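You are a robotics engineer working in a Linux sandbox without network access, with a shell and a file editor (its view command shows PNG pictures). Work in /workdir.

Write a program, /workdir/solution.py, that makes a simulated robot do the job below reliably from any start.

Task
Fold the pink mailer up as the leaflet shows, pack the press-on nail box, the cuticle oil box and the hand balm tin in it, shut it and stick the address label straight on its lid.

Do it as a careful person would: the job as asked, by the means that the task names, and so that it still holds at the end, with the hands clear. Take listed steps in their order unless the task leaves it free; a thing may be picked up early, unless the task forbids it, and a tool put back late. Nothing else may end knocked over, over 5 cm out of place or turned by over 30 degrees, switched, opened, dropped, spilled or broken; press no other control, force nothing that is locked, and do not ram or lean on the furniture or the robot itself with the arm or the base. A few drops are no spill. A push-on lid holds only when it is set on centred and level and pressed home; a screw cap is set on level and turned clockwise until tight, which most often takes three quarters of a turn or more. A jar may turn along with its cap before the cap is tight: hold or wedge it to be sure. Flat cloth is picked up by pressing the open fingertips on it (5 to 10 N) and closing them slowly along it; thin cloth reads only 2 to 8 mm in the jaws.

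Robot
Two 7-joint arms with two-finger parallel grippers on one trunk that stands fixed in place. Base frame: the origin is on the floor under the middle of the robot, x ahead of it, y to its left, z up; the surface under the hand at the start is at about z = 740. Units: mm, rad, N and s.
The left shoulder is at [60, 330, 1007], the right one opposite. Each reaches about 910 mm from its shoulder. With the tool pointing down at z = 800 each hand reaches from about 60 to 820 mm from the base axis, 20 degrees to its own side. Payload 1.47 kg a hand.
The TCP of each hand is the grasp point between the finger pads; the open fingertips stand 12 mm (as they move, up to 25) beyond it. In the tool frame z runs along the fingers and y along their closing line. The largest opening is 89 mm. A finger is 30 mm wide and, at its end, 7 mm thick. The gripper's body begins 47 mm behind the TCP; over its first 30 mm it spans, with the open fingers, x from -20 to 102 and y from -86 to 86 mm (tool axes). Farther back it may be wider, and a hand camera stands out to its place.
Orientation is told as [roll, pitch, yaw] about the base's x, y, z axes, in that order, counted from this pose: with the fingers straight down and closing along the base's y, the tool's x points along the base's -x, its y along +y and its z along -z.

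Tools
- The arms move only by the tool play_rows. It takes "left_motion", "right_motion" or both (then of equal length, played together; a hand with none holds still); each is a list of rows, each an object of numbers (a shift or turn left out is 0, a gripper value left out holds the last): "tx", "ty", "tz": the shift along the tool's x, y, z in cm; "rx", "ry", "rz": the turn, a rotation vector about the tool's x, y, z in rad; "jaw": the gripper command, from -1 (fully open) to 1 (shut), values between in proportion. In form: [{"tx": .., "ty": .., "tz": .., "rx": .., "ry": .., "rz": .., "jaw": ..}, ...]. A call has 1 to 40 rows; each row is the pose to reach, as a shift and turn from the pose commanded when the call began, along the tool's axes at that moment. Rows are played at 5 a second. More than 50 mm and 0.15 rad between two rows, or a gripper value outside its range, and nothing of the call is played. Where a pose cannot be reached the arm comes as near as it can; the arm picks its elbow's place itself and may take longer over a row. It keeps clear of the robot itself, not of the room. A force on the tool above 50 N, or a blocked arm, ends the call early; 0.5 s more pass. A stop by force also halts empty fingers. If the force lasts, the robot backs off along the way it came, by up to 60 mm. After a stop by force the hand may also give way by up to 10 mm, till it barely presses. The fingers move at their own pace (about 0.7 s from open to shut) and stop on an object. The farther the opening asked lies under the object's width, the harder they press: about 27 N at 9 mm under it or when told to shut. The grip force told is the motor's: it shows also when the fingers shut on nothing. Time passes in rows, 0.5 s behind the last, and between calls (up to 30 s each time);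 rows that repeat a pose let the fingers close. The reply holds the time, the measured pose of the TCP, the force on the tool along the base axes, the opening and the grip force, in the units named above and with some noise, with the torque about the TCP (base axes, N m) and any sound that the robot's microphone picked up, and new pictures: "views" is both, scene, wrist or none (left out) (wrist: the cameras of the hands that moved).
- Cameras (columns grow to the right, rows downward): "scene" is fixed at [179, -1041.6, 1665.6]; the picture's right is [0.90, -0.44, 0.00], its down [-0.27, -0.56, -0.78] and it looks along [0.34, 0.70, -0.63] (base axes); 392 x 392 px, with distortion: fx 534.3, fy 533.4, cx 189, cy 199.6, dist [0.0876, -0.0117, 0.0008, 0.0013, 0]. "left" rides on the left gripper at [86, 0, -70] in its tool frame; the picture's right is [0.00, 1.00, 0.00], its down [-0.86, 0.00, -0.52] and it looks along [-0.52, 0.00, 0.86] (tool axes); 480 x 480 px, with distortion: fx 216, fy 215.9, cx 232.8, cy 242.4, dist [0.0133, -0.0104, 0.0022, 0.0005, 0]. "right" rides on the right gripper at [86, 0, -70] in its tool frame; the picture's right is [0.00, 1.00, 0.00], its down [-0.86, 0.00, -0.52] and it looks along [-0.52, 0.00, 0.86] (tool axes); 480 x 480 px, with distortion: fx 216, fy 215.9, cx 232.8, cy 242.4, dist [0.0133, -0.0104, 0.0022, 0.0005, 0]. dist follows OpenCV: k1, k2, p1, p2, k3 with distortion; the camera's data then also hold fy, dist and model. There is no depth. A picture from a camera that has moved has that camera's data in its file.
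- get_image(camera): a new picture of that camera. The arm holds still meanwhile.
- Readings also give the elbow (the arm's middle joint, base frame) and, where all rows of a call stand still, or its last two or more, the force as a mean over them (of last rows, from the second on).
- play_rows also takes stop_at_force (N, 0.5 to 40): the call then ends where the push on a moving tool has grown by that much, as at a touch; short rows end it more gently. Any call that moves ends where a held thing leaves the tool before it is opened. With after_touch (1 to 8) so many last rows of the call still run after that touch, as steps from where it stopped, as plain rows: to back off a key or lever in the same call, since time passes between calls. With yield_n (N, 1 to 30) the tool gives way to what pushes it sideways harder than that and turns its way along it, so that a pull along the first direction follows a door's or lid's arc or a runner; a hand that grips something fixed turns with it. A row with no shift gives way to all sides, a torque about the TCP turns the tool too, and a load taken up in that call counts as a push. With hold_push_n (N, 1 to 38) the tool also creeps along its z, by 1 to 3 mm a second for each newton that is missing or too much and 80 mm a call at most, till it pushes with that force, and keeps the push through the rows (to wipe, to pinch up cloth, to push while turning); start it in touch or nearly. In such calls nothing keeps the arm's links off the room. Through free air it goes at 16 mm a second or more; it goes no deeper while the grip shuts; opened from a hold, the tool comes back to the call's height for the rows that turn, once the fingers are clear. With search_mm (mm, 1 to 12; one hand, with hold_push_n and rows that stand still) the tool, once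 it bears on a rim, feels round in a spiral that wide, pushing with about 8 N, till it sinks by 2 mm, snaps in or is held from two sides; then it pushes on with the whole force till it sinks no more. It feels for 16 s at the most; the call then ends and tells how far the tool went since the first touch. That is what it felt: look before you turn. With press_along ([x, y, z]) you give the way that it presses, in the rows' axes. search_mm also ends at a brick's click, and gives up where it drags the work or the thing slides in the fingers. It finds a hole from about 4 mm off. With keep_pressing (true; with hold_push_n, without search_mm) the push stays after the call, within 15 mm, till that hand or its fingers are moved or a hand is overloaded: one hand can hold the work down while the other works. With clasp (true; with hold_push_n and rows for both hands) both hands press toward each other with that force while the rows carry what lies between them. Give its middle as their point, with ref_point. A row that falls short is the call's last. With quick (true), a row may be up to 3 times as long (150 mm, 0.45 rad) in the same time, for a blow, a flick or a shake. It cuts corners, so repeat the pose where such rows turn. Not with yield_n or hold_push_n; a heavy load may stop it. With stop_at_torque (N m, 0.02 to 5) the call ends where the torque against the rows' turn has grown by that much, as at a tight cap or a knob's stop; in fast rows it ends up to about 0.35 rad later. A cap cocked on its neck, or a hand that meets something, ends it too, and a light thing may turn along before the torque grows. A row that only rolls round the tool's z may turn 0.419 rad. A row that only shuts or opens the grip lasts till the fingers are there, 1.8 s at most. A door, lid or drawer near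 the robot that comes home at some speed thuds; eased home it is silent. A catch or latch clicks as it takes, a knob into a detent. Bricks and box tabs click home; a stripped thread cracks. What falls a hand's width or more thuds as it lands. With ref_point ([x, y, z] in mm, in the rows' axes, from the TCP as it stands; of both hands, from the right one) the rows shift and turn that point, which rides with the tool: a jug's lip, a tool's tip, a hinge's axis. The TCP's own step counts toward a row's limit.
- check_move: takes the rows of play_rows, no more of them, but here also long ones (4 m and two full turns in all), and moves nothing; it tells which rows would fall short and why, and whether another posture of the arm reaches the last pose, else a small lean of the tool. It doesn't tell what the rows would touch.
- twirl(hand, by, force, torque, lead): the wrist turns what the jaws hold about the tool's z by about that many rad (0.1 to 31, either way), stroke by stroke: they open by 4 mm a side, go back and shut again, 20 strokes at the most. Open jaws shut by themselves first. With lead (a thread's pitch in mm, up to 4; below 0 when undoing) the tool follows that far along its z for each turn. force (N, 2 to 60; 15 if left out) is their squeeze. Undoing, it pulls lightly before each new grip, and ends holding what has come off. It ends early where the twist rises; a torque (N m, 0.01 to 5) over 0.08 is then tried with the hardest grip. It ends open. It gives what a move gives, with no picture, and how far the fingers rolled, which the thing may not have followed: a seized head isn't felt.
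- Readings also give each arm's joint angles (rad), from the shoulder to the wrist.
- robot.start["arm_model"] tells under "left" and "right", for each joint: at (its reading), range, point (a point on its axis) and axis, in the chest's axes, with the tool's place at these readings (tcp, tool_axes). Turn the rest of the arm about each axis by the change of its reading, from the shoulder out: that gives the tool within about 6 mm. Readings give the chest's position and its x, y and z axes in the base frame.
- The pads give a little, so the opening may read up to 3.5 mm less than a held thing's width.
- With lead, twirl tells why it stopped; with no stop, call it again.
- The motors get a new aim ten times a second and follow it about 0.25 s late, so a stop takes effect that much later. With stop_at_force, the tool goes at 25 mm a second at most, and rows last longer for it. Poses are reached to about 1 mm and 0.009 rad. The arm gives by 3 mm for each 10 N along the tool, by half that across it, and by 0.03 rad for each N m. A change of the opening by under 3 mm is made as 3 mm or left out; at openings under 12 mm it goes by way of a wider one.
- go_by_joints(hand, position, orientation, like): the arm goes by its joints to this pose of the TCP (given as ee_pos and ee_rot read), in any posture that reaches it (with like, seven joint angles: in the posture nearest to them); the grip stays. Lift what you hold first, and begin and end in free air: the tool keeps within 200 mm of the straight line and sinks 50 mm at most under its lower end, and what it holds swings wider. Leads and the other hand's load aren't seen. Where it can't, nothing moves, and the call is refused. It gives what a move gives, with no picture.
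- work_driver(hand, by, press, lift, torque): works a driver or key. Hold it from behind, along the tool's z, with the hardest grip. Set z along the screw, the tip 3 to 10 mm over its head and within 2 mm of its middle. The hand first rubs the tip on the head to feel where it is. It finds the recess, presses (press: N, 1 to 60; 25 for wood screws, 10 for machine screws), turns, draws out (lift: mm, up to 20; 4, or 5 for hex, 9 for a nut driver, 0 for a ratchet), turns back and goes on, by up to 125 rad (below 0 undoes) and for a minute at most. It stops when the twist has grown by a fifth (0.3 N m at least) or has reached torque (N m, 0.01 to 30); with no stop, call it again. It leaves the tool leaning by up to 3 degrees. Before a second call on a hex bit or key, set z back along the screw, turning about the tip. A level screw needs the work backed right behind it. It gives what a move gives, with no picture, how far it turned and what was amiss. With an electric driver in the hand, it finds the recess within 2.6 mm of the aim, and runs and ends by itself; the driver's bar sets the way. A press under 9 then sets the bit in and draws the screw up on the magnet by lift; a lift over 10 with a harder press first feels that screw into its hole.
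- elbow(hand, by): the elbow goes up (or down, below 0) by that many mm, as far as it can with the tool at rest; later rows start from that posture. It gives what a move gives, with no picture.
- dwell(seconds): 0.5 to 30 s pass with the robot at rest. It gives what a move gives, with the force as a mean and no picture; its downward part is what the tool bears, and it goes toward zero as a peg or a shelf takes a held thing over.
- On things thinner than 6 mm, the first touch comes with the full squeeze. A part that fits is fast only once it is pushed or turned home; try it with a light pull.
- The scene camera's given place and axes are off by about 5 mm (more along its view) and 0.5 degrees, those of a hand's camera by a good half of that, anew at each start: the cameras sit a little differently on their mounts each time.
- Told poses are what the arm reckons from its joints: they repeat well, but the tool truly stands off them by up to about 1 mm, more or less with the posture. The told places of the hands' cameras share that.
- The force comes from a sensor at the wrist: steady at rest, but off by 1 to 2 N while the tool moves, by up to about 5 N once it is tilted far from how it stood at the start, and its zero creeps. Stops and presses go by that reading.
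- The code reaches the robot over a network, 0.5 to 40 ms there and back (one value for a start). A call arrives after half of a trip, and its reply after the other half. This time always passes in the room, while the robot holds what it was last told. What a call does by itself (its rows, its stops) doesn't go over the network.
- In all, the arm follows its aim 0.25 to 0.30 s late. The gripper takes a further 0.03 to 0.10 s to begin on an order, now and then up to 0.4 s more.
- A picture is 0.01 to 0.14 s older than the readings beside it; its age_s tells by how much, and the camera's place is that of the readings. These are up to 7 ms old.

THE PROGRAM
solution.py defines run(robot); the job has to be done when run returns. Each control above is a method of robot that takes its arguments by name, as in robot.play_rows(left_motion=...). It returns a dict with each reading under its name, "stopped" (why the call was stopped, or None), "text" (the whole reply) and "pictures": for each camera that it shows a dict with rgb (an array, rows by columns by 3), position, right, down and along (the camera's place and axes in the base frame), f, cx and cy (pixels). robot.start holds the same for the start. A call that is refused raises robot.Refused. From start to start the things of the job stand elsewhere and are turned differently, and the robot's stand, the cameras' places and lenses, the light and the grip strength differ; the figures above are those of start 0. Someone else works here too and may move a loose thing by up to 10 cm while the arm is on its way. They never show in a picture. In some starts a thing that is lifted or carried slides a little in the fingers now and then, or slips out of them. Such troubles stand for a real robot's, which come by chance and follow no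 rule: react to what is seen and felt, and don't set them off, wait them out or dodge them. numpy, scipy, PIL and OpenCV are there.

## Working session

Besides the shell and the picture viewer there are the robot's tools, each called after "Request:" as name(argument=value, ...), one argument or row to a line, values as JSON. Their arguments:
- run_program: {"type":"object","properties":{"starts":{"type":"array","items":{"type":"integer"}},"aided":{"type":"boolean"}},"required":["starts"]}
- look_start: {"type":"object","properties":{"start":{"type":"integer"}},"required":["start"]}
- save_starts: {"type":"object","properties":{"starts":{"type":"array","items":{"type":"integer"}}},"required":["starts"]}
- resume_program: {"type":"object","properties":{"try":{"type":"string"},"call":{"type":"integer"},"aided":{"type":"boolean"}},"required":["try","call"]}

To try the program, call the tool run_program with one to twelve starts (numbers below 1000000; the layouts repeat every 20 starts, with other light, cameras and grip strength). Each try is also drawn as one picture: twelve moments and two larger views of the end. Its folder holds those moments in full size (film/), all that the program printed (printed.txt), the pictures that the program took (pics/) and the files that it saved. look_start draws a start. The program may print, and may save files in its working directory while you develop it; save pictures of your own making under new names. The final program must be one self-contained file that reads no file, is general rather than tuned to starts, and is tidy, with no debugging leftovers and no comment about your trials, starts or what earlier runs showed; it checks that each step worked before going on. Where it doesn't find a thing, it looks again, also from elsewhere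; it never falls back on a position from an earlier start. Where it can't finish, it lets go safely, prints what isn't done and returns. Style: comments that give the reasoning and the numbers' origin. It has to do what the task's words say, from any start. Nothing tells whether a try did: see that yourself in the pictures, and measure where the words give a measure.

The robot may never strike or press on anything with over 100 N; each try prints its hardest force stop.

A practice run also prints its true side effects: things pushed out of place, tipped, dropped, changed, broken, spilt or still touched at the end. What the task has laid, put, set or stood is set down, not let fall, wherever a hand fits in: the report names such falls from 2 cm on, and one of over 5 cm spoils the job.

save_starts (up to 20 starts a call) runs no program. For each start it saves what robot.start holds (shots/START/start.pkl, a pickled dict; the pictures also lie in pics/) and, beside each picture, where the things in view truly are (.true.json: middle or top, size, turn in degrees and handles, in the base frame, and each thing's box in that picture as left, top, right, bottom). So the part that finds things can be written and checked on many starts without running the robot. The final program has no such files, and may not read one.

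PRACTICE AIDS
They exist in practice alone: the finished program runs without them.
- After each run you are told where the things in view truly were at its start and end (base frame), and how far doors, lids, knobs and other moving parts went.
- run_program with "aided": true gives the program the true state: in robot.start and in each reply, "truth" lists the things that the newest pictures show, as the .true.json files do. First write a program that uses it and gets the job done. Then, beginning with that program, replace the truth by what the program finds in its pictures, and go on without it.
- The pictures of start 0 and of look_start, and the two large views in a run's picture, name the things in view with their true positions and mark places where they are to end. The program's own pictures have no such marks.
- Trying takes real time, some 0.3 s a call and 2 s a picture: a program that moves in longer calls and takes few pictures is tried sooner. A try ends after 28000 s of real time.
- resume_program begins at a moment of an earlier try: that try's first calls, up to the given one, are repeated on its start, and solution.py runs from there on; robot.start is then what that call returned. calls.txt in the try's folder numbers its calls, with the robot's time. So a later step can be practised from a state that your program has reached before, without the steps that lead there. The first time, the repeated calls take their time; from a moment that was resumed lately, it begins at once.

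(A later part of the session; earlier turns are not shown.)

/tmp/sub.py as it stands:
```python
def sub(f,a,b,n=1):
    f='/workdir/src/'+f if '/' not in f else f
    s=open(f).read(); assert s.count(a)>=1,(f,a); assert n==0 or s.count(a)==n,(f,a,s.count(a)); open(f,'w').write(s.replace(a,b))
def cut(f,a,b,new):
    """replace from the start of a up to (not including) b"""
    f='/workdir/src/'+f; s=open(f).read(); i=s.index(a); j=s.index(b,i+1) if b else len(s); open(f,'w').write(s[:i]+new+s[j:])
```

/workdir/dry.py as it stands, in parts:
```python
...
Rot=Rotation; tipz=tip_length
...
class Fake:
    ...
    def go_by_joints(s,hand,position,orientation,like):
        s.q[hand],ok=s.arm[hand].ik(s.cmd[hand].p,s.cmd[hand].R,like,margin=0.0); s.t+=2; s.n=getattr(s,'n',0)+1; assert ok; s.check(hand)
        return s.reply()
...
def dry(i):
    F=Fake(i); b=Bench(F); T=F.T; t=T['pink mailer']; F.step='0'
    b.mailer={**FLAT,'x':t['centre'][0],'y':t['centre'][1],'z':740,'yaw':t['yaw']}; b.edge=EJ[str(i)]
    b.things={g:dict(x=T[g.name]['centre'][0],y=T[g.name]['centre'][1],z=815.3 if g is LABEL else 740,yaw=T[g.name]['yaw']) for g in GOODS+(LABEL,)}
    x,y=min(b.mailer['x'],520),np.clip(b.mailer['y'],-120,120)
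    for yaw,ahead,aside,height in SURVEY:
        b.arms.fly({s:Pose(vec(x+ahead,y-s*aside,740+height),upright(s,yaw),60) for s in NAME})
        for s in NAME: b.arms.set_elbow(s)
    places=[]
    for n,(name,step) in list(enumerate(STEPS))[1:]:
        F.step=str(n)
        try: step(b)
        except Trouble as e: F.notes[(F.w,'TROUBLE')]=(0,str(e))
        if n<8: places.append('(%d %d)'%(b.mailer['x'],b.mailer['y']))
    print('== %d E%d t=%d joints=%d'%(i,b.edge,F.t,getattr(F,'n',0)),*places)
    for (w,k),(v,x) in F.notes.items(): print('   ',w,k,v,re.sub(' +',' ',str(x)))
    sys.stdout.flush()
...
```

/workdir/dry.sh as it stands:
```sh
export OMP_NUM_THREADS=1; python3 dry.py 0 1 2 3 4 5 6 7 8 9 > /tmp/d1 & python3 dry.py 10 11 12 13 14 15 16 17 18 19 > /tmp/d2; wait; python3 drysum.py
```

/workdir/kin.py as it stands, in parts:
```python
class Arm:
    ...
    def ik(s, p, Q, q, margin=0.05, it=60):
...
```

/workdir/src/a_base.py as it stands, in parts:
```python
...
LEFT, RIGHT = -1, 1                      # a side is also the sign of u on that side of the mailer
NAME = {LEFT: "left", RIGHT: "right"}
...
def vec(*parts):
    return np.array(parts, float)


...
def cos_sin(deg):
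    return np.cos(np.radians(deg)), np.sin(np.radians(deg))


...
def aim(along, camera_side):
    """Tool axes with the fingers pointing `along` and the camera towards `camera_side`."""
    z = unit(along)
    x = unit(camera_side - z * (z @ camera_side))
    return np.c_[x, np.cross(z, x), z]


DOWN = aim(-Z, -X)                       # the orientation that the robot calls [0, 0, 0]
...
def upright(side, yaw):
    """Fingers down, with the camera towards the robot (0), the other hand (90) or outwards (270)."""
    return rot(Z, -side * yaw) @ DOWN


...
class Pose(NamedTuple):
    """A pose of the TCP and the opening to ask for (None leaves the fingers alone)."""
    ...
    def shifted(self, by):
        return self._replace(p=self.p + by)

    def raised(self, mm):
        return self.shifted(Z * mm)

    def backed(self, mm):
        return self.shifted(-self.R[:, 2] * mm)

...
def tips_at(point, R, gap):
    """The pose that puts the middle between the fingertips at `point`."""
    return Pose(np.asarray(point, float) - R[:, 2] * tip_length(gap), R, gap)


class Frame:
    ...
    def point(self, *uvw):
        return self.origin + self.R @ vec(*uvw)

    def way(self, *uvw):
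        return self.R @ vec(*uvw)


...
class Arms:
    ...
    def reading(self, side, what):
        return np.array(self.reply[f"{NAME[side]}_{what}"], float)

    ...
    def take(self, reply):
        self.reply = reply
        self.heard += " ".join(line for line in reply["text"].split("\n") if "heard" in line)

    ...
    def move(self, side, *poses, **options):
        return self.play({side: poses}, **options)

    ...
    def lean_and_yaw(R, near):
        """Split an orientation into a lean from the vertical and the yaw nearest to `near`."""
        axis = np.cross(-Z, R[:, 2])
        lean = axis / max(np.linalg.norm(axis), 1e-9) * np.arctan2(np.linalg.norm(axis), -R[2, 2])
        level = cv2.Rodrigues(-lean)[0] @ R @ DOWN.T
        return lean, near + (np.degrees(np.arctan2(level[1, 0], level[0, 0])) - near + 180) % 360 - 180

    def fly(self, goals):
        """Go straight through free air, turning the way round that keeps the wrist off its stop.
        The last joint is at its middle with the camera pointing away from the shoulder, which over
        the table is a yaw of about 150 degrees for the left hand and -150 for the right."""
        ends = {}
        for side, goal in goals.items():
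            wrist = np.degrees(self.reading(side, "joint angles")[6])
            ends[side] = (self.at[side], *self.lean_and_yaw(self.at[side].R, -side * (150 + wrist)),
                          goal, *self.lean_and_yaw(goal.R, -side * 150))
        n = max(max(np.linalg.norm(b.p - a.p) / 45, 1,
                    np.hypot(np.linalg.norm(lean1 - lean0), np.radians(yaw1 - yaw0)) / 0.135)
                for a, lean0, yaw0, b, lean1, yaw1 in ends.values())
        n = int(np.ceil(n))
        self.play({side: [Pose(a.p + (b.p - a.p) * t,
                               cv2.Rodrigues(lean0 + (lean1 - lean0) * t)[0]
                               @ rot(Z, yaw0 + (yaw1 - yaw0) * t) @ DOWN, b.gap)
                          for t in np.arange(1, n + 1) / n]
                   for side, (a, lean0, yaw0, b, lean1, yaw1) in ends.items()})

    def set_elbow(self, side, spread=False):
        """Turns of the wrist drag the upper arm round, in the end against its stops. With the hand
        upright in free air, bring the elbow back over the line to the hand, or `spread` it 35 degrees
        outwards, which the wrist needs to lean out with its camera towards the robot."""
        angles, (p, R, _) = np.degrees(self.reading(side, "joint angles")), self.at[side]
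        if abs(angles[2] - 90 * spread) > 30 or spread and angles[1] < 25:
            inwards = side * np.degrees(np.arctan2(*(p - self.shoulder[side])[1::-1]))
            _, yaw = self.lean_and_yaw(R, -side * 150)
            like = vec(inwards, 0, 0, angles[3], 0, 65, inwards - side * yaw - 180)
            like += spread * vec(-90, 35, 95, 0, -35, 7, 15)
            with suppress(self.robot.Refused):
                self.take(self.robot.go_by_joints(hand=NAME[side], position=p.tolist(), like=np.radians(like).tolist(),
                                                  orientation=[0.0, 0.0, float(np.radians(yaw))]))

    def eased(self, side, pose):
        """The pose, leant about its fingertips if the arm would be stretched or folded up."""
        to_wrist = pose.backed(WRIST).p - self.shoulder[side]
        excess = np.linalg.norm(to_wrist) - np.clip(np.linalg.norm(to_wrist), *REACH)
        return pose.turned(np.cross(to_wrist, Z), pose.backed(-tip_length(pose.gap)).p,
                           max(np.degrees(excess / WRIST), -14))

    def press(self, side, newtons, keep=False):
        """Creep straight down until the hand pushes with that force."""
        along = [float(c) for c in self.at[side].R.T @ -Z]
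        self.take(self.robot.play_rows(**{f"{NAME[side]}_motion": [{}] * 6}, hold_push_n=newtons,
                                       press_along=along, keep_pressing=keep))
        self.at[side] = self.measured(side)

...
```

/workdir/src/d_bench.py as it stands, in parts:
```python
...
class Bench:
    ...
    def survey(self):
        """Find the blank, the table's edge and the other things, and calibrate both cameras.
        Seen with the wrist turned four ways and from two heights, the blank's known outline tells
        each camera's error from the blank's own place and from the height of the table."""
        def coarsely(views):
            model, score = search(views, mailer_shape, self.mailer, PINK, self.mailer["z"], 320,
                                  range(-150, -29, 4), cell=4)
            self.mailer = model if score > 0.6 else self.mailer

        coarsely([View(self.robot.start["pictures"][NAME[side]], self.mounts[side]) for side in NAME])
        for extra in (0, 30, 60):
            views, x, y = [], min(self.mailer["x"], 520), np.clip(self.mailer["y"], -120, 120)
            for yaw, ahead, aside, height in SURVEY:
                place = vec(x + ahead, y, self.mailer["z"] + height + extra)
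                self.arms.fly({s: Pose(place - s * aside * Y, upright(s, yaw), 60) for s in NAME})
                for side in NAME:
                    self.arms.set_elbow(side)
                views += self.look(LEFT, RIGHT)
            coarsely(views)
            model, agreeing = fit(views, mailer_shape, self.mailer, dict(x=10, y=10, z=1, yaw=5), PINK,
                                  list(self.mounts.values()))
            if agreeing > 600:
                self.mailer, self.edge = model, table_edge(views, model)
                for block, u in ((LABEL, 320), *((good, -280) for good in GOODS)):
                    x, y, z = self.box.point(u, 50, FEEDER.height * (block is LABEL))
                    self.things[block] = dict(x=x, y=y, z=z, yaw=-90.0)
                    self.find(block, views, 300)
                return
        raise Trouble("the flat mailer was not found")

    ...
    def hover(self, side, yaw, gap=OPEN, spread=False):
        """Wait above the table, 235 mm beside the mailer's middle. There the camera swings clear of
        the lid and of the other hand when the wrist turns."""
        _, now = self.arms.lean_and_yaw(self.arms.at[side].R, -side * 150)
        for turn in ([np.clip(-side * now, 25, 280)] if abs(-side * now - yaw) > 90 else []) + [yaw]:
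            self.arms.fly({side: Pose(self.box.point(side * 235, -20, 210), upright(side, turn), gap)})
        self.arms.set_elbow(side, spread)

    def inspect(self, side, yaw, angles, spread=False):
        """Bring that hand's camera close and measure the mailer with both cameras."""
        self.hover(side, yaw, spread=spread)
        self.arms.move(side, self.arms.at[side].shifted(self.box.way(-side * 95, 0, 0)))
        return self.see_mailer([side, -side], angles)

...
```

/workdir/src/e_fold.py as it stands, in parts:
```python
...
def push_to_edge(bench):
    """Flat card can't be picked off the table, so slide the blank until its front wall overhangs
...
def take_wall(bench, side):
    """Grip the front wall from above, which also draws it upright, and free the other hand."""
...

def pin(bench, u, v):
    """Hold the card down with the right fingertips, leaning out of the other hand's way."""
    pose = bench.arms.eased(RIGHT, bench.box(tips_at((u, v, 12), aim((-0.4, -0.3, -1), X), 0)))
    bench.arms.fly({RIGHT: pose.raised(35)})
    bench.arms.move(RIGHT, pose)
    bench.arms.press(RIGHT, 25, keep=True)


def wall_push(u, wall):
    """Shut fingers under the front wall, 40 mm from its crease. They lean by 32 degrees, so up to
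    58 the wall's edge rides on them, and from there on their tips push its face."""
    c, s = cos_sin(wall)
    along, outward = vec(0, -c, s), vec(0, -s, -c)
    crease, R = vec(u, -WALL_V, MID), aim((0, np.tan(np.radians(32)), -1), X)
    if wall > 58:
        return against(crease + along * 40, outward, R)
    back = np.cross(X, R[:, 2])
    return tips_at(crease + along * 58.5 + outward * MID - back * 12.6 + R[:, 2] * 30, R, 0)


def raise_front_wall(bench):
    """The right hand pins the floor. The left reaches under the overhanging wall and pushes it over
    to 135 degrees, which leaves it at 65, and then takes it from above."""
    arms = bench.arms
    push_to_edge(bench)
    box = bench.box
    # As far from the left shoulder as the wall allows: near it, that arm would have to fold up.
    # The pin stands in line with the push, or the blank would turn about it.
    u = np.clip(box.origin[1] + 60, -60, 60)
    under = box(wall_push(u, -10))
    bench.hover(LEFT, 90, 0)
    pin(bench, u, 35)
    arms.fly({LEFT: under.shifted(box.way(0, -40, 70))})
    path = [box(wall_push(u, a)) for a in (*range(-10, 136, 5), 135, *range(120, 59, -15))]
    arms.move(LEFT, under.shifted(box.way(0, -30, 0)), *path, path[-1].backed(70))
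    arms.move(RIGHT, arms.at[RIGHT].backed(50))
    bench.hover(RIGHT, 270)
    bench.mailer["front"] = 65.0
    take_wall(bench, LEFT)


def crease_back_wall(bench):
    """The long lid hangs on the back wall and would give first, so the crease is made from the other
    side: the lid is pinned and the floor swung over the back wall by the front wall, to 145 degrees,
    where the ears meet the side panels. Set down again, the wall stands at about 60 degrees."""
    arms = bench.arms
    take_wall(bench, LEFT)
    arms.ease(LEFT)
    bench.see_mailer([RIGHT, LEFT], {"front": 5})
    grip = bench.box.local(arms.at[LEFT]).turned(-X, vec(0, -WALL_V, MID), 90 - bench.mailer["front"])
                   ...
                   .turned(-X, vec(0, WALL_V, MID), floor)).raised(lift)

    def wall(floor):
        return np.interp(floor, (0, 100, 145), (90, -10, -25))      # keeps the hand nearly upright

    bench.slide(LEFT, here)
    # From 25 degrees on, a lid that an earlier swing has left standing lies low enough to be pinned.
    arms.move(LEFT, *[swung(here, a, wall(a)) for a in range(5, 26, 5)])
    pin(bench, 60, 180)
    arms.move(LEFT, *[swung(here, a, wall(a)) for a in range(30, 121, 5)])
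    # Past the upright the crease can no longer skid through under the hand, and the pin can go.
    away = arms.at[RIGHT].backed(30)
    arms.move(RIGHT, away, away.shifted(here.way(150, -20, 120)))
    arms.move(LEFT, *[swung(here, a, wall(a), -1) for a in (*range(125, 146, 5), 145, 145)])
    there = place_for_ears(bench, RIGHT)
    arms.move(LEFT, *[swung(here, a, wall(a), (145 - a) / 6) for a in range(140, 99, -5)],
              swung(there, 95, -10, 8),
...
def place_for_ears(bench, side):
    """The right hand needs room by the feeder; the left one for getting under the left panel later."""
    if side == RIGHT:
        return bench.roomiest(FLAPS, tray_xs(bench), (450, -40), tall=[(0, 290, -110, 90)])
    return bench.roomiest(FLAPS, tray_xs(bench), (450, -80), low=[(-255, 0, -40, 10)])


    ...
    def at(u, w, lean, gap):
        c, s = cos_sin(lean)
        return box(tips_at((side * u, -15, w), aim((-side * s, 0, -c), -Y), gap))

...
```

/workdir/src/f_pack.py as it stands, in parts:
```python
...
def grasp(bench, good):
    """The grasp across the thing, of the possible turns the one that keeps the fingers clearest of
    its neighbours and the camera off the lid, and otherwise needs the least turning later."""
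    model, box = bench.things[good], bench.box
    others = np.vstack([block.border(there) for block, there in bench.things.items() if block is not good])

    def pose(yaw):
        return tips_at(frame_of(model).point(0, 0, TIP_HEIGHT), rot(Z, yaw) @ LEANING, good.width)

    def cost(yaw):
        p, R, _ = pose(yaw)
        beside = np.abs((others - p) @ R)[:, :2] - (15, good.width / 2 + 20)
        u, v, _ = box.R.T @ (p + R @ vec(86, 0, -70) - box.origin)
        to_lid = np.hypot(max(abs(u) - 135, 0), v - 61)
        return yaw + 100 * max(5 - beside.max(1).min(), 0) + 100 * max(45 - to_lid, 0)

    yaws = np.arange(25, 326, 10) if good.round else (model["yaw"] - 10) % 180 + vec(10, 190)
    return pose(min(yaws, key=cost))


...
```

```bash
cd /workdir; python3 - <<'E'
exec(open('/tmp/sub.py').read())
cut('a_base.py','    def set_elbow','    def eased','''    def yaw(self, side):
        """The hand's yaw, counted as in `upright`."""
        wrist = np.degrees(self.reading(side, "joint angles")[6])
        return -side * self.lean_and_yaw(self.at[side].R, -side * (150 + wrist))[1]

    def turn(self, side, yaw, spread=False):
        """Turn the upright hand in free air, and put the arm in order: rows drag the upper arm round,
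        in the end against its stops. The elbow belongs over the line to the hand, or `spread` 35
        degrees outwards, which the wrist needs to lean out with its camera towards the robot."""
        angles, p = np.degrees(self.reading(side, "joint angles")), self.at[side].p
        if abs(angles[2] - 90 * spread) > 30 or spread and angles[1] < 25 or abs(self.yaw(side) - yaw) > 90:
            inwards = side * np.degrees(np.arctan2(*(p - self.shoulder[side])[1::-1]))
            like = vec(inwards, 0, 0, angles[3], 0, 65, inwards + yaw - 180) + spread * vec(-90, 35, 95, 0, -35, 7, 15)
            with suppress(self.robot.Refused):
                self.take(self.robot.go_by_joints(hand=NAME[side], position=p.tolist(), like=np.radians(like).tolist(),
                                                  orientation=[0.0, 0.0, float(np.radians(-side * yaw))]))
                self.at[side] = Pose(p, upright(side, yaw))
        if abs(self.yaw(side) - yaw) > 1:
            self.fly({side: Pose(p, upright(side, yaw))})

''')
sub('a_base.py','''            wrist = np.degrees(self.reading(side, "joint angles")[6])
            ends[side] = (self.at[side], *self.lean_and_yaw(self.at[side].R, -side * (150 + wrist)),
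''','''            ends[side] = (self.at[side], *self.lean_and_yaw(self.at[side].R, -side * self.yaw(side)),
''')
sub('d_bench.py','self.arms.set_elbow(side)\n                views','self.arms.turn(side, yaw)\n                views')
cut('d_bench.py','        _, now = self','    def inspect','''        now = self.arms.yaw(side)
        on_the_way = yaw if abs(now - yaw) < 90 else np.clip(now, 25, 280)
        self.arms.fly({side: Pose(self.box.point(side * 235, -20, 210), upright(side, on_the_way), gap)})
        self.arms.turn(side, yaw, spread)

''')
sub('/workdir/dry.py','arms.set_elbow(s)','arms.turn(s,yaw)')
sub('/workdir/dry.py',"s.q[hand],ok=s.arm[hand].ik(s.cmd[hand].p","s.cmd[hand]=Pose(np.array(position),Rot.from_euler('xyz',orientation).as_matrix()@DOWN); s.q[hand],ok=s.arm[hand].ik(s.cmd[hand].p")
cut('e_fold.py','def pin(','    c, s = cos_sin(wall)','''def pin(bench, side, u, v):
    """Hold the card down with the shut fingertips, leaning out of the other hand's way."""
    pose = bench.arms.eased(side, bench.box(tips_at((u, v, 12), aim((-0.4 * side, -0.3, -1), side * X), 0)))
    bench.arms.fly({side: pose.raised(35)})
    bench.arms.move(side, pose)
    bench.arms.press(side, 25, keep=True)


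def wall_push(side, u, wall):
    """Shut fingers under the front wall, 40 mm from its crease. They lean by 32 degrees, so up to
    58 the wall's edge rides on them, and from there on their tips push its face."""
''')
sub('e_fold.py','aim((0, np.tan(np.radians(32)), -1), X)','aim((0, np.tan(np.radians(32)), -1), -side * X)')
cut('e_fold.py','def raise_front_wall','def crease_back_wall','''def raise_front_wall(bench):
    """One hand pins the floor. The other reaches under the overhanging wall and pushes it over to
    135 degrees, which leaves it at 65. Then it can be taken from above."""
    arms = bench.arms
    push_to_edge(bench)
    # The farther hand pushes, on the far part of the wall: a nearer arm would have to fold up.
    # The pin stands in line with the push, or the blank would turn about it.
    box, side = bench.box, LEFT if bench.mailer["y"] < 0 else RIGHT
    u = np.clip(box.origin[1] - side * 60, -60, 60)
    under = box(wall_push(side, u, -10))
    bench.hover(side, 90, 0)
    pin(bench, -side, u, 35)
    arms.fly({side: under.shifted(box.way(0, -40, 70))})
    path = [box(wall_push(side, u, a)) for a in (*range(-10, 136, 5), 135, *range(120, 59, -15))]
    arms.move(side, under.shifted(box.way(0, -30, 0)), *path, path[-1].backed(70))
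    arms.move(-side, arms.at[-side].backed(50))
    for hand in (side, -side):
        bench.hover(hand, 270)
    bench.mailer["front"] = 65.0
    take_wall(bench, LEFT)


''')
sub('e_fold.py','pin(bench, 60, 180)','pin(bench, RIGHT, 60, 180)')
sub('e_fold.py','tall=[(0, 290, -110, 90)]','tall=[(0, 290, -110, 90), (0, 265, 90, 145)]')
sub('f_pack.py','''    yaws = np.arange(25, 326, 10) if good.round else (model["yaw"] - 10) % 180 + vec(10, 190)
    return pose(min(yaws, key=cost))''','''    yaws = np.arange(30, 330, 10) if good.round else np.arange((model["yaw"] - 25) % 180 + 25, 330, 180)
    return pose(min(yaws, key=cost))''')
E
sh dry.sh | grep -v '^10/' | cut -c1-150
```

```text
3/fold_ears:213 r J7 10:5 0:7 1:7 19:7 8:7  [ -68 68 70 111 -30 48 -170]
3/fold_ears:214 r J7 10:7  [ -64 69 67 113 -32 43 -168]
5/roll_side:268 l J7 13:7  [-103 73 81 141 -39 52 -168]
5/roll_side:268 l nail 19:3 8:3  knuckle+
5/roll_side:271 l J6~0 19:5 9:6  [ -43 64 67 136 -47 5 -131]
5/roll_side:279 r J7 12:2 16:3 7:3  [ -36 -18 60 148 22 37 -173]
6/hover:87 r J7 12:6 16:6 7:6  [ -36 -21 59 145 23 44 -169]
6/roll_side:278 l nail 19:3  pad+
7/locate:47 l SHORT 1:0  [ 19 70 7 23 -13 82 -128]
7/locate:47 l stretched 1:23  [ 19 70 7 23 -13 82 -128]
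```

```bash
cd /workdir; wc -l src/*.py; cat src/a_base.py
```

```text
  278 src/a_base.py
  210 src/b_vision.py
   93 src/c_models.py
  133 src/d_bench.py
  302 src/e_fold.py
  139 src/f_pack.py
  137 src/g_shut.py
   99 src/h_label.py
   25 src/y_main.py
   70 src/z_dev.py
 1486 total
import re
from contextlib import suppress
from typing import NamedTuple, Optional

import cv2
import numpy as np
from scipy.spatial.transform import Rotation

X, Y, Z = np.eye(3)
LEFT, RIGHT = -1, 1                      # a side is also the sign of u on that side of the mailer
NAME = {LEFT: "left", RIGHT: "right"}


class Trouble(Exception):
    """A step did not work and there is no way left to mend it."""


class Slipped(Trouble):
    """What was being carried has left the fingers."""

    def __init__(self):
        super().__init__("the thing in the hand slipped out")


# ---------------------------------------------------------------- geometry

def vec(*parts):
    return np.array(parts, float)


def unit(v):
    return np.asarray(v, float) / np.linalg.norm(v)


def cos_sin(deg):
    return np.cos(np.radians(deg)), np.sin(np.radians(deg))


def rot(axis, deg):
    return cv2.Rodrigues(unit(axis) * np.radians(deg))[0]


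def rotvec(R):
    return Rotation.from_matrix(R).as_rotvec()


def aim(along, camera_side):
    """Tool axes with the fingers pointing `along` and the camera towards `camera_side`."""
    z = unit(along)
    x = unit(camera_side - z * (z @ camera_side))
    return np.c_[x, np.cross(z, x), z]


DOWN = aim(-Z, -X)                       # the orientation that the robot calls [0, 0, 0]
OPEN = 89.0
WRIST = 247.0                            # from the TCP back to the wrist
REACH = 340.0, 680.0                     # from the shoulder to the wrist, with a margin to both ends


def upright(side, yaw):
    """Fingers down, with the camera towards the robot (0), the other hand (90) or outwards (270)."""
    return rot(Z, -side * yaw) @ DOWN


def tip_length(gap):
    """How far the fingertips stand beyond the TCP: they swing on 58.8 mm links, 25 at the most."""
    return 25.0 - 58.8 + np.sqrt(58.8 ** 2 - (gap / 2 - 8) ** 2)


class Pose(NamedTuple):
    """A pose of the TCP and the opening to ask for (None leaves the fingers alone)."""
    p: np.ndarray
    R: np.ndarray
    gap: Optional[float] = None

    def shifted(self, by):
        return self._replace(p=self.p + by)

    def raised(self, mm):
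        return self.shifted(Z * mm)

    def backed(self, mm):
        return self.shifted(-self.R[:, 2] * mm)

    def opened(self, gap):
        return self._replace(gap=gap)

    def turned(self, axis, point, deg):
        R = rot(axis, deg)
        return Pose(point + R @ (self.p - point), R @ self.R, self.gap)


def tips_at(point, R, gap):
    """The pose that puts the middle between the fingertips at `point`."""
    return Pose(np.asarray(point, float) - R[:, 2] * tip_length(gap), R, gap)


class Frame:
    """A level frame: origin and turn about the vertical. Calling it maps a pose to the base."""

    def __init__(self, origin, yaw):
        self.origin, self.yaw, self.R = np.asarray(origin, float), float(yaw), rot(Z, yaw)

    def __call__(self, pose):
        return Pose(self.origin + self.R @ pose.p, self.R @ pose.R, pose.gap)

    def local(self, pose):
        return Pose(self.R.T @ (pose.p - self.origin), self.R.T @ pose.R, pose.gap)

    def point(self, *uvw):
        return self.origin + self.R @ vec(*uvw)

    def way(self, *uvw):
        return self.R @ vec(*uvw)


def between(keys, steps):
    """The rows of `keys` with `steps` equal steps from each to the next, without the first."""
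    keys = np.array(keys, float)
    return [a + (b - a) * (i + 1) / steps for a, b in zip(keys, keys[1:]) for i in range(steps)]


# ---------------------------------------------------------------- the arms

class Arms:
    """Both arms, driven by absolute poses. Paths and goals are dicts keyed by side."""

    ROW_MM, ROW_RAD = 48.0, 0.145        # just inside what play_rows allows between two rows

    def __init__(self, robot):
        self.robot, self.reply, self.heard, self.carrying = robot, robot.start, "", False
        self.at = {side: self.measured(side) for side in NAME}
        chest, axes = vec(*robot.start["chest position"]), np.array(robot.start["chest axes"])
        self.shoulder = {side: chest + robot.start["arm_model"][NAME[side]]["point"][1] @ axes for side in NAME}

    def reading(self, side, what):
        return np.array(self.reply[f"{NAME[side]}_{what}"], float)

    def measured(self, side):
        R = Rotation.from_euler("xyz", self.reading(side, "ee_rot")).as_matrix() @ DOWN
        return Pose(self.reading(side, "ee_pos"), R)

    def gap(self, side):
        return float(self.reading(side, "grip_width"))

    def take(self, reply):
        self.reply = reply
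        self.heard += " ".join(line for line in reply["text"].split("\n") if "heard" in line)

    def rows(self, side, poses):
        start, rows = self.at[side], []
        for pose in poses:
            numbers = np.r_[start.R.T @ (pose.p - start.p) / 10, rotvec(start.R.T @ pose.R)]
            rows.append(dict(zip(("tx", "ty", "tz", "rx", "ry", "rz"), map(float, numbers))))
            if pose.gap is not None:
                rows[-1]["jaw"] = float(np.clip(1 - 2 * pose.gap / OPEN, -1, 1))
        return rows

    def subdivided(self, paths, mm, rad):
        out = {side: [self.at[side]] for side in paths}
        for goals in zip(*paths.values()):
            legs = [(out[side], out[side][-1], goal, rotvec(out[side][-1].R.T @ goal.R))
                    for side, goal in zip(paths, goals)]
            n = max(max(np.linalg.norm(b.p - a.p) / mm, np.linalg.norm(turn) / rad, 1)
                    for _, a, b, turn in legs)
            n = int(np.ceil(n))
            for path, a, b, turn in legs:
                path += [Pose(a.p + (b.p - a.p) * t, a.R @ cv2.Rodrigues(turn * t)[0], b.gap)
                         for t in np.arange(1, n + 1) / n]
        return {side: path[1:] for side, path in out.items()}

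    def play(self, paths, step=ROW_MM, **options):
        """Follow the paths. Returns True if a touch (stop_at_force) ended them early."""
        paths = self.subdivided(paths, step, self.ROW_RAD)
        while paths:
            part = {side: path[:40] for side, path in paths.items()}
            motions = {f"{NAME[side]}_motion": self.rows(side, path) for side, path in part.items()}
            self.take(self.robot.play_rows(**motions, **options))
            stopped, text = self.reply["stopped"], self.reply["text"]
            short = re.search(r"row (\d+): [^)]*short by ([\d.]+) mm", text)
            for side, path in part.items():
                lost = stopped or short or "hold_push_n" in options
                self.at[side] = self.measured(side) if lost else path[-1].opened(None)
            for side in NAME:
                # A hand that gave way or crept has a new aim; once it is free, that is where it is.
                free = np.linalg.norm(self.reading(side, "force")) < 3
                if free and np.linalg.norm(self.measured(side).p - self.at[side].p) > 2.5:
                    self.at[side] = self.measured(side)
            done = 40
            if stopped and "held thing left" in stopped and self.carrying:
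                raise Slipped()
            elif stopped and "held thing left" in stopped:
                # Card that springs off a finger also counts as a thing leaving the hand.
                done = int(re.search(r"stopped in row (\d+)", text).group(1)) - 1
            elif stopped and "stop_at_force" in options:
                return True
            elif stopped:
                raise Trouble(f"a move was stopped: {stopped}")
            elif short and float(short.group(2)) > 15:
                raise Trouble("a pose was out of reach")
            elif short:
                done = int(short.group(1))               # a row that falls short ends the call
            paths = {side: path[done:] for side, path in paths.items() if path[done:]}
            paths = paths and self.subdivided(paths, self.ROW_MM, self.ROW_RAD)
        return False

    def move(self, side, *poses, **options):
        return self.play({side: poses}, **options)

    def grip(self, side, gap, rows=5):
        """Work the fingers in place and tell the opening at which they end."""
        self.move(side, *[self.at[side].opened(gap)] * rows)
        return self.gap(side)

    @staticmethod
    def lean_and_yaw(R, near):
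        """Split an orientation into a lean from the vertical and the yaw nearest to `near`."""
        axis = np.cross(-Z, R[:, 2])
        lean = axis / max(np.linalg.norm(axis), 1e-9) * np.arctan2(np.linalg.norm(axis), -R[2, 2])
        level = cv2.Rodrigues(-lean)[0] @ R @ DOWN.T
        return lean, near + (np.degrees(np.arctan2(level[1, 0], level[0, 0])) - near + 180) % 360 - 180

    def fly(self, goals):
        """Go straight through free air, turning the way round that keeps the wrist off its stop.
        The last joint is at its middle with the camera pointing away from the shoulder, which over
        the table is a yaw of about 150 degrees for the left hand and -150 for the right."""
        ends = {}
        for side, goal in goals.items():
            ends[side] = (self.at[side], *self.lean_and_yaw(self.at[side].R, -side * self.yaw(side)),
                          goal, *self.lean_and_yaw(goal.R, -side * 150))
        n = max(max(np.linalg.norm(b.p - a.p) / 45, 1,
                    np.hypot(np.linalg.norm(lean1 - lean0), np.radians(yaw1 - yaw0)) / 0.135)
                for a, lean0, yaw0, b, lean1, yaw1 in ends.values())
        n = int(np.ceil(n))
        self.play({side: [Pose(a.p + (b.p - a.p) * t,
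                               cv2.Rodrigues(lean0 + (lean1 - lean0) * t)[0]
                               @ rot(Z, yaw0 + (yaw1 - yaw0) * t) @ DOWN, b.gap)
                          for t in np.arange(1, n + 1) / n]
                   for side, (a, lean0, yaw0, b, lean1, yaw1) in ends.items()})

    def yaw(self, side):
        """The hand's yaw, counted as in `upright`."""
        wrist = np.degrees(self.reading(side, "joint angles")[6])
        return -side * self.lean_and_yaw(self.at[side].R, -side * (150 + wrist))[1]

    def turn(self, side, yaw, spread=False):
        """Turn the upright hand in free air, and put the arm in order: rows drag the upper arm round,
        in the end against its stops. The elbow belongs over the line to the hand, or `spread` 35
        degrees outwards, which the wrist needs to lean out with its camera towards the robot."""
        angles, p = np.degrees(self.reading(side, "joint angles")), self.at[side].p
        if abs(angles[2] - 90 * spread) > 30 or spread and angles[1] < 25 or abs(self.yaw(side) - yaw) > 90:
            inwards = side * np.degrees(np.arctan2(*(p - self.shoulder[side])[1::-1]))
            like = vec(inwards, 0, 0, angles[3], 0, 65, inwards + yaw - 180) + spread * vec(-90, 35, 95, 0, -35, 7, 15)
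            with suppress(self.robot.Refused):
                self.take(self.robot.go_by_joints(hand=NAME[side], position=p.tolist(), like=np.radians(like).tolist(),
                                                  orientation=[0.0, 0.0, float(np.radians(-side * yaw))]))
                self.at[side] = Pose(p, upright(side, yaw))
        if abs(self.yaw(side) - yaw) > 1:
            self.fly({side: Pose(p, upright(side, yaw))})

    def eased(self, side, pose):
        """The pose, leant about its fingertips if the arm would be stretched or folded up."""
        to_wrist = pose.backed(WRIST).p - self.shoulder[side]
        excess = np.linalg.norm(to_wrist) - np.clip(np.linalg.norm(to_wrist), *REACH)
        return pose.turned(np.cross(to_wrist, Z), pose.backed(-tip_length(pose.gap)).p,
                           max(np.degrees(excess / WRIST), -14))

    def press(self, side, newtons, keep=False):
        """Creep straight down until the hand pushes with that force."""
        along = [float(c) for c in self.at[side].R.T @ -Z]
        self.take(self.robot.play_rows(**{f"{NAME[side]}_motion": [{}] * 6}, hold_push_n=newtons,
                                       press_along=along, keep_pressing=keep))
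        self.at[side] = self.measured(side)

    def ease(self, side):
        """Give way until the load is gone: the arm yields 0.3 mm/N along the tool, half that across."""
        R = self.at[side].R
        self.move(side, self.at[side].shifted(R @ (R.T @ self.reading(side, "force") * (0.15, 0.15, 0.3))))
```

```bash
cd /workdir; cat src/d_bench.py src/y_main.py src/z_dev.py; cat mk.py
```

```text
# ---------------------------------------------------------------- the bench

# The wrist's yaw, and how far ahead of, beside and above the blank's middle the hands look from.
SURVEY = [(25, 40, 150, 270), (110, 0, 175, 200), (190, -40, 150, 270), (270, 0, 150, 170), (280, 40, 110, 280)]


class Bench:
    """What is known of the table and the things on it, and the looking that keeps it up to date."""

    def __init__(self, robot):
        self.robot, self.arms = robot, Arms(robot)
        self.mounts = {side: np.zeros(6) for side in NAME}
        # Until the blank has been seen: the middle of the room that both hands reach.
        self.mailer = {**FLAT, "x": 520.0, "y": 0.0, "z": 740.0, "yaw": -90.0}
        self.edge, self.things, self.holder = None, {}, None

    @property
    def box(self):
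        return frame_of(self.mailer)

    def look(self, *sides):
        return [View(self.robot.get_image(camera=NAME[side])["pictures"][NAME[side]], self.mounts[side])
                for side in sides]

    def survey(self):
        """Find the blank, the table's edge and the other things, and calibrate both cameras.
        Seen with the wrist turned four ways and from two heights, the blank's known outline tells
        each camera's error from the blank's own place and from the height of the table."""
        def coarsely(views):
            model, score = search(views, mailer_shape, self.mailer, PINK, self.mailer["z"], 320,
                                  range(-150, -29, 4), cell=4)
            self.mailer = model if score > 0.6 else self.mailer

        coarsely([View(self.robot.start["pictures"][NAME[side]], self.mounts[side]) for side in NAME])
        for extra in (0, 30, 60):
            views, x, y = [], min(self.mailer["x"], 520), np.clip(self.mailer["y"], -120, 120)
            for yaw, ahead, aside, height in SURVEY:
                place = vec(x + ahead, y, self.mailer["z"] + height + extra)
                self.arms.fly({s: Pose(place - s * aside * Y, upright(s, yaw), 60) for s in NAME})
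                for side in NAME:
                    self.arms.turn(side, yaw)
                views += self.look(LEFT, RIGHT)
            coarsely(views)
            model, agreeing = fit(views, mailer_shape, self.mailer, dict(x=10, y=10, z=1, yaw=5), PINK,
                                  list(self.mounts.values()))
            if agreeing > 600:
                self.mailer, self.edge = model, table_edge(views, model)
                for block, u in ((LABEL, 320), *((good, -280) for good in GOODS)):
                    x, y, z = self.box.point(u, 50, FEEDER.height * (block is LABEL))
                    self.things[block] = dict(x=x, y=y, z=z, yaw=-90.0)
                    self.find(block, views, 300)
                return
        raise Trouble("the flat mailer was not found")

    def find(self, block, views, span):
        """Look for a thing up to `span` from where it was last seen, and tell if it is there."""
        model = self.things[block]
        yaws = [0] if block.round else range(-180, 0, 10)
        model, _ = search(views, block.shape, model, block.colour, model["z"] + block.height, span, yaws)
        model, agreeing = fit(views, block.shape, model, dict(x=10, y=10, yaw=10), block.colour, spacing=4)
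        found = agreeing > 0.6 * block.length and likeness(views, block.shape(model), block.colour) > 0.6
        if found:
            self.things[block] = model
        return found

    def see_mailer(self, sides, angles=None):
        """Measure the mailer's place and the named creases (name: how far off it may be)."""
        views, free = self.look(*sides), {"x": 5, "y": 5, "yaw": 3, **(angles or {})}
        for attempt in range(3):
            model, agreeing = fit(views, mailer_shape, self.mailer, free, PINK)
            if likeness(views, mailer_shape(model), PINK) > 0.85 and agreeing > 150:
                self.mailer = model
                return views
            # It isn't where it was left: search around, and then once more with new pictures.
            views = self.look(*sides) if attempt else views
            yaws = self.mailer["yaw"] + np.arange(-44, 45, 4)
            self.mailer, _ = search(views[:1], mailer_shape, self.mailer, PINK, self.mailer["z"], 130, yaws)
        raise Trouble("the mailer does not look as it should")

    def hover(self, side, yaw, gap=OPEN, spread=False):
        """Wait above the table, 235 mm beside the mailer's middle. There the camera swings clear of
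        the lid and of the other hand when the wrist turns."""
        now = self.arms.yaw(side)
        on_the_way = yaw if abs(now - yaw) < 90 else np.clip(now, 25, 280)
        self.arms.fly({side: Pose(self.box.point(side * 235, -20, 210), upright(side, on_the_way), gap)})
        self.arms.turn(side, yaw, spread)

    def inspect(self, side, yaw, angles, spread=False):
        """Bring that hand's camera close and measure the mailer with both cameras."""
        self.hover(side, yaw, spread=spread)
        self.arms.move(side, self.arms.at[side].shifted(self.box.way(-side * 95, 0, 0)))
        return self.see_mailer([side, -side], angles)

    def roomiest(self, body, xs, wish, tall=(), low=()):
        """Where to put the mailer, square to the robot. The rectangles (u0, u1, v0, v1) of its `body`
        must keep off everything on the way there; of the room for the hands, `low` must be clear of
        everything and `tall` of the feeder. A nudge does the goods no harm, so they count less; with
        room to spare, the place nearest to `wish` wins."""
        places = np.stack(np.meshgrid(xs, np.arange(-220, 221, 5.0)), -1).reshape(-1, 2)
        cost = 0.003 * ((places - wish) ** 2).sum(1)
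        now, label = self.box, frame_of(self.things[LABEL])
        feeder = dict(zip("xyz", label.point(0, FEEDER_BEHIND, -FEEDER.height)), yaw=label.yaw)
        for block, model in {**self.things, FEEDER: feeder}.items():
            points, depths = block.border(model)[:, :2], []
            for t in (0.25, 0.5, 0.75, 1):
                offsets = points - (now.origin[:2] * (1 - t) + places * t)[:, None]
                u, v = (offsets @ rot(Z, now.yaw * (1 - t) - 90 * t)[:2, :2]).T
                room = [] if t < 1 else [*low] if block in GOODS else [*low, *tall]
                depths += [np.min([u - u0, u1 - u, v - v0, v1 - v], 0).max(0) for u0, u1, v0, v1 in body + room]
            cost += (0.1 if block in GOODS else 1.0) * np.maximum(np.max(depths, 0) + 15, 0) ** 2
        return Frame((*places[cost.argmin()], self.mailer["z"]), -90)

    def slide(self, side, goal):
        """Slide the mailer to `goal` with the hand that grips it, 1 mm up so that it doesn't bind."""
        pose = goal(self.box.local(self.arms.at[side]))
        self.arms.move(side, self.arms.at[side].raised(1), pose.raised(1), pose, step=20)
        self.mailer.update(x=goal.origin[0], y=goal.origin[1], yaw=goal.yaw)


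def table_edge(views, blank):
    """The x of the table's front edge: where the dark floor turns to bright wood, before the blank."""
    centre, half, cell, found = (blank["x"] - 170, blank["y"]), 100, 2.0, []
    for view in views:
        wood = view.on_plane(view.mask(WOOD) * view.value, centre, blank["z"], half, cell)
        value = view.on_plane(view.value, centre, blank["z"], half, cell)
        rise = np.median((wood[3:] - value[:-3]) * (value[:-3] > 0), axis=1)
        if rise.max() > 20:
            found.append(centre[0] + (rise.argmax() + 1.5 - half) * cell)
    if not found:
        raise Trouble("the table's edge was not found")
    return float(np.median(found))


# ---------------------------------------------------------------- the job

STEPS = [("find the things", Bench.survey),
         ("raise the front wall", raise_front_wall),
         ("raise the back wall", crease_back_wall),
         ("fold the right ears in", fold_right_ears),
         ("fold the left ears in", fold_left_ears),
         ("roll the left side wall", roll_left_side),
         ("roll the right side wall", roll_right_side),
         ("pack the goods", pack_goods),
         ("fold the lid's flaps", crease_lid),
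         ("shut the lid", shut_lid),
         ("stick the label on", stick_label)]


def run(robot):
    bench = Bench(robot)
    for number, (_, step) in enumerate(STEPS):
        try:
            step(bench)
        except (Trouble, robot.Refused) as trouble:
            print(f"Stopped: {trouble}. Not done: {', '.join(name for name, _ in STEPS[number:])}.")
            break


# ---- development only
import pickle, time, traceback
np.set_printoptions(precision=1, suppress=True, linewidth=170)
def log(*a):
    DEV.f.write(' '.join(map(str, a)) + '\n'); DEV.f.flush()
def short_angles(truth):
    return ' '.join('%s=%.0f' % (''.join(w[0] for w in t['name'].split()[2:]).upper(), t['now']) for n, t in sorted(truth.items()) if 'now' in t and abs(t['now']) > 1.5)
class Logged:
    def __init__(s, r):
        s.r = r; s.start = r.start; s.Refused = r.Refused; s.n = 0; s.pics = 0; s.truth = {t['name']: t for t in r.start.get('truth', [])}; s.fresh = {}; s.f = open('log.txt', 'w')
    def __getattr__(s, name):
        def call(**kw):
            out = getattr(s.r, name)(**kw); s.n += 1
            s.fresh = {t['name']: t for t in out.get('truth', [])}; s.truth.update(s.fresh)
            notes = [l[:230] for l in out['text'].split('\n') if not l.startswith(('time', 'left_', 'right_', 'chest', 'left joints allow', 'right joints allow', 'stops so far', 'taken'))]
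            where = '/'.join('%s:%d' % (f.name, f.lineno) for f in traceback.extract_stack()[:-1] if f.filename == traceback.extract_stack()[-1].filename and f.name not in ('run', 'play', 'move', 'call', 'w', '<listcomp>'))
            if name == 'get_image':
                s.pics += 1; s.f.write('#%d picture %s\n' % (s.n, kw['camera'])); return out
            s.f.write('#%d %s t=%s %s %s %s %s\n' % (s.n, where, out.get('time'), name.replace('play_rows', ''), ''.join('%s%d' % (k[0], len(v)) for k, v in kw.items() if k.endswith('motion')), ' '.join('%s=%s' % (k, v) for k, v in kw.items() if not k.endswith('motion') and k != 'press_along'), ('!! ' + ' | '.join(notes)) if notes else ''))
            if 'left_ee_pos' in out:
                s.f.write('     ' + ''.join(' %s %s F%s w%.1f/%.0f q%s' % (h[0], np.array(out[h + '_ee_pos']).round().astype(int), np.array(out[h + '_force']).round().astype(int), out[h + '_grip_width'], out[h + '_finger_force'], np.degrees(out[h + '_joint angles']).round().astype(int)) for h in ('left', 'right')) + '\n')
            m = s.fresh.get('pink mailer')
            if s.fresh: s.f.write('      T %s %s\n' % (m and '(%d %d %d %d %d)' % (*m['centre'], m['yaw'], m['tilt']), short_angles(s.fresh)))
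            s.f.flush()
            return out
        return call
_fit = fit
def fit(views, shape, model, free, colour, *a, **k):
    m, ag = _fit(views, shape, model, free, colour, *a, **k)
    name = 'pink mailer' if shape is mailer_shape else getattr(getattr(shape, '__self__', None), 'name', 'address label'); t = DEV.truth.get(name)
    err = t and np.array([m['x'] - t['centre'][0], m['y'] - t['centre'][1], (m['yaw'] - t['yaw'] + 90) % 180 - 90])
    log('FIT', name, 'agree %.0f' % ag, 'like', round(float(likeness(views, shape(m), colour)), 2), [round(float(likeness([v], shape(m), colour)), 2) for v in views] if len(views) == 2 else '', ' '.join('%s=%.1f' % (k if isinstance(k, str) else k[0] + '%+d' % k[1], m[k]) for k in free), 'ERR', err, short_angles(DEV.truth) if shape is mailer_shape else '')
    DEV.fits.append((DEV.n, name, m, [(v.position, v.mount.copy()) for v in views])) if hasattr(DEV, 'fits') else None
    return m, ag
_search = search
def search(views, shape, model, *a, **k):
    m, sc = _search(views, shape, model, *a, **k)
    name = 'pink mailer' if shape is mailer_shape else shape.__self__.name; t = DEV.truth.get(name)
    log('SEARCH', name, 'score %.2f' % sc, 'moved', np.array([m['x'] - model['x'], m['y'] - model['y']]), 'ERR', t and np.array([m['x'] - t['centre'][0], m['y'] - t['centre'][1], (m['yaw'] - t['yaw'] + 90) % 180 - 90]), t and (t['centre'], t.get('tilt')))
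    return m, sc
_room = Bench.roomiest
def w(self, *a, **k):
    F = _room(self, *a, **k); log('ROOM', F.origin); return F
Bench.roomiest = w
RESUME = None
#RESUME
def run(robot):
    global DEV
    DEV = Logged(robot); DEV.__dict__['fits'] = []; bench = Bench(DEV); first = 0; states = {}
    if RESUME:
        first, DEV.n, st, at = pickle.loads(RESUME); bench.__dict__.update(st)
        bench.things = {b: st['things'][b.name] for b in GOODS + (LABEL,) if b.name in st['things']}
        bench.arms.at = {s: Pose(*at[s]) for s in NAME}
    try:
        for number, (name, step) in list(enumerate(STEPS + [('end', lambda b: None)]))[first:LAST]:
            st = {k: v for k, v in bench.__dict__.items() if k not in ('robot', 'arms')}; st['things'] = {b.name: m for b, m in bench.things.items()}
            states[number] = pickle.dumps((number, DEV.n, st, {s: tuple(p) for s, p in bench.arms.at.items()})); pickle.dump(states, open('states.pkl', 'wb'))
            log('==== STEP', number, name, 'call', DEV.n)
            step(bench)
            if number == 0: log('MOUNTS', bench.mounts, 'edge', bench.edge)
        print('DONE')
    except (Trouble, robot.Refused) as e:
        print('TROUBLE in', number, name, 'call', DEV.n, e); log('TROUBLE', e); bench.look(LEFT, RIGHT)
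    except Exception as e:
        print('CRASH in', number, name, traceback.format_exc()[-600:])
    finally:
        pickle.dump(DEV.fits, open('fits.pkl', 'wb'))
LAST = None
import sys,glob,pickle
# mk.py [final] | [last=N] [try step]
a=sys.argv[1:]
parts=sorted(glob.glob('/workdir/src/[a-y]_*.py')); s=''.join(open(f).read() for f in parts)
if a[:1]!=['final']:
    d=open('/workdir/src/z_dev.py').read()
    for x in [x for x in a if x.startswith('last=')]: d=d.replace('LAST = None','LAST = '+x[5:]); a.remove(x)
    if a:
        run=sorted(glob.glob('/workdir/runs/%s*'%a[0]))[-1]; st=pickle.load(open(run+'/states.pkl','rb'))[int(a[1])]
        d=d.replace('#RESUME','RESUME = %r'%st); print(run,'call',pickle.loads(st)[1])
    s+=d
open('/workdir/solution.py','w').write(s); compile(s,'s','exec')
```

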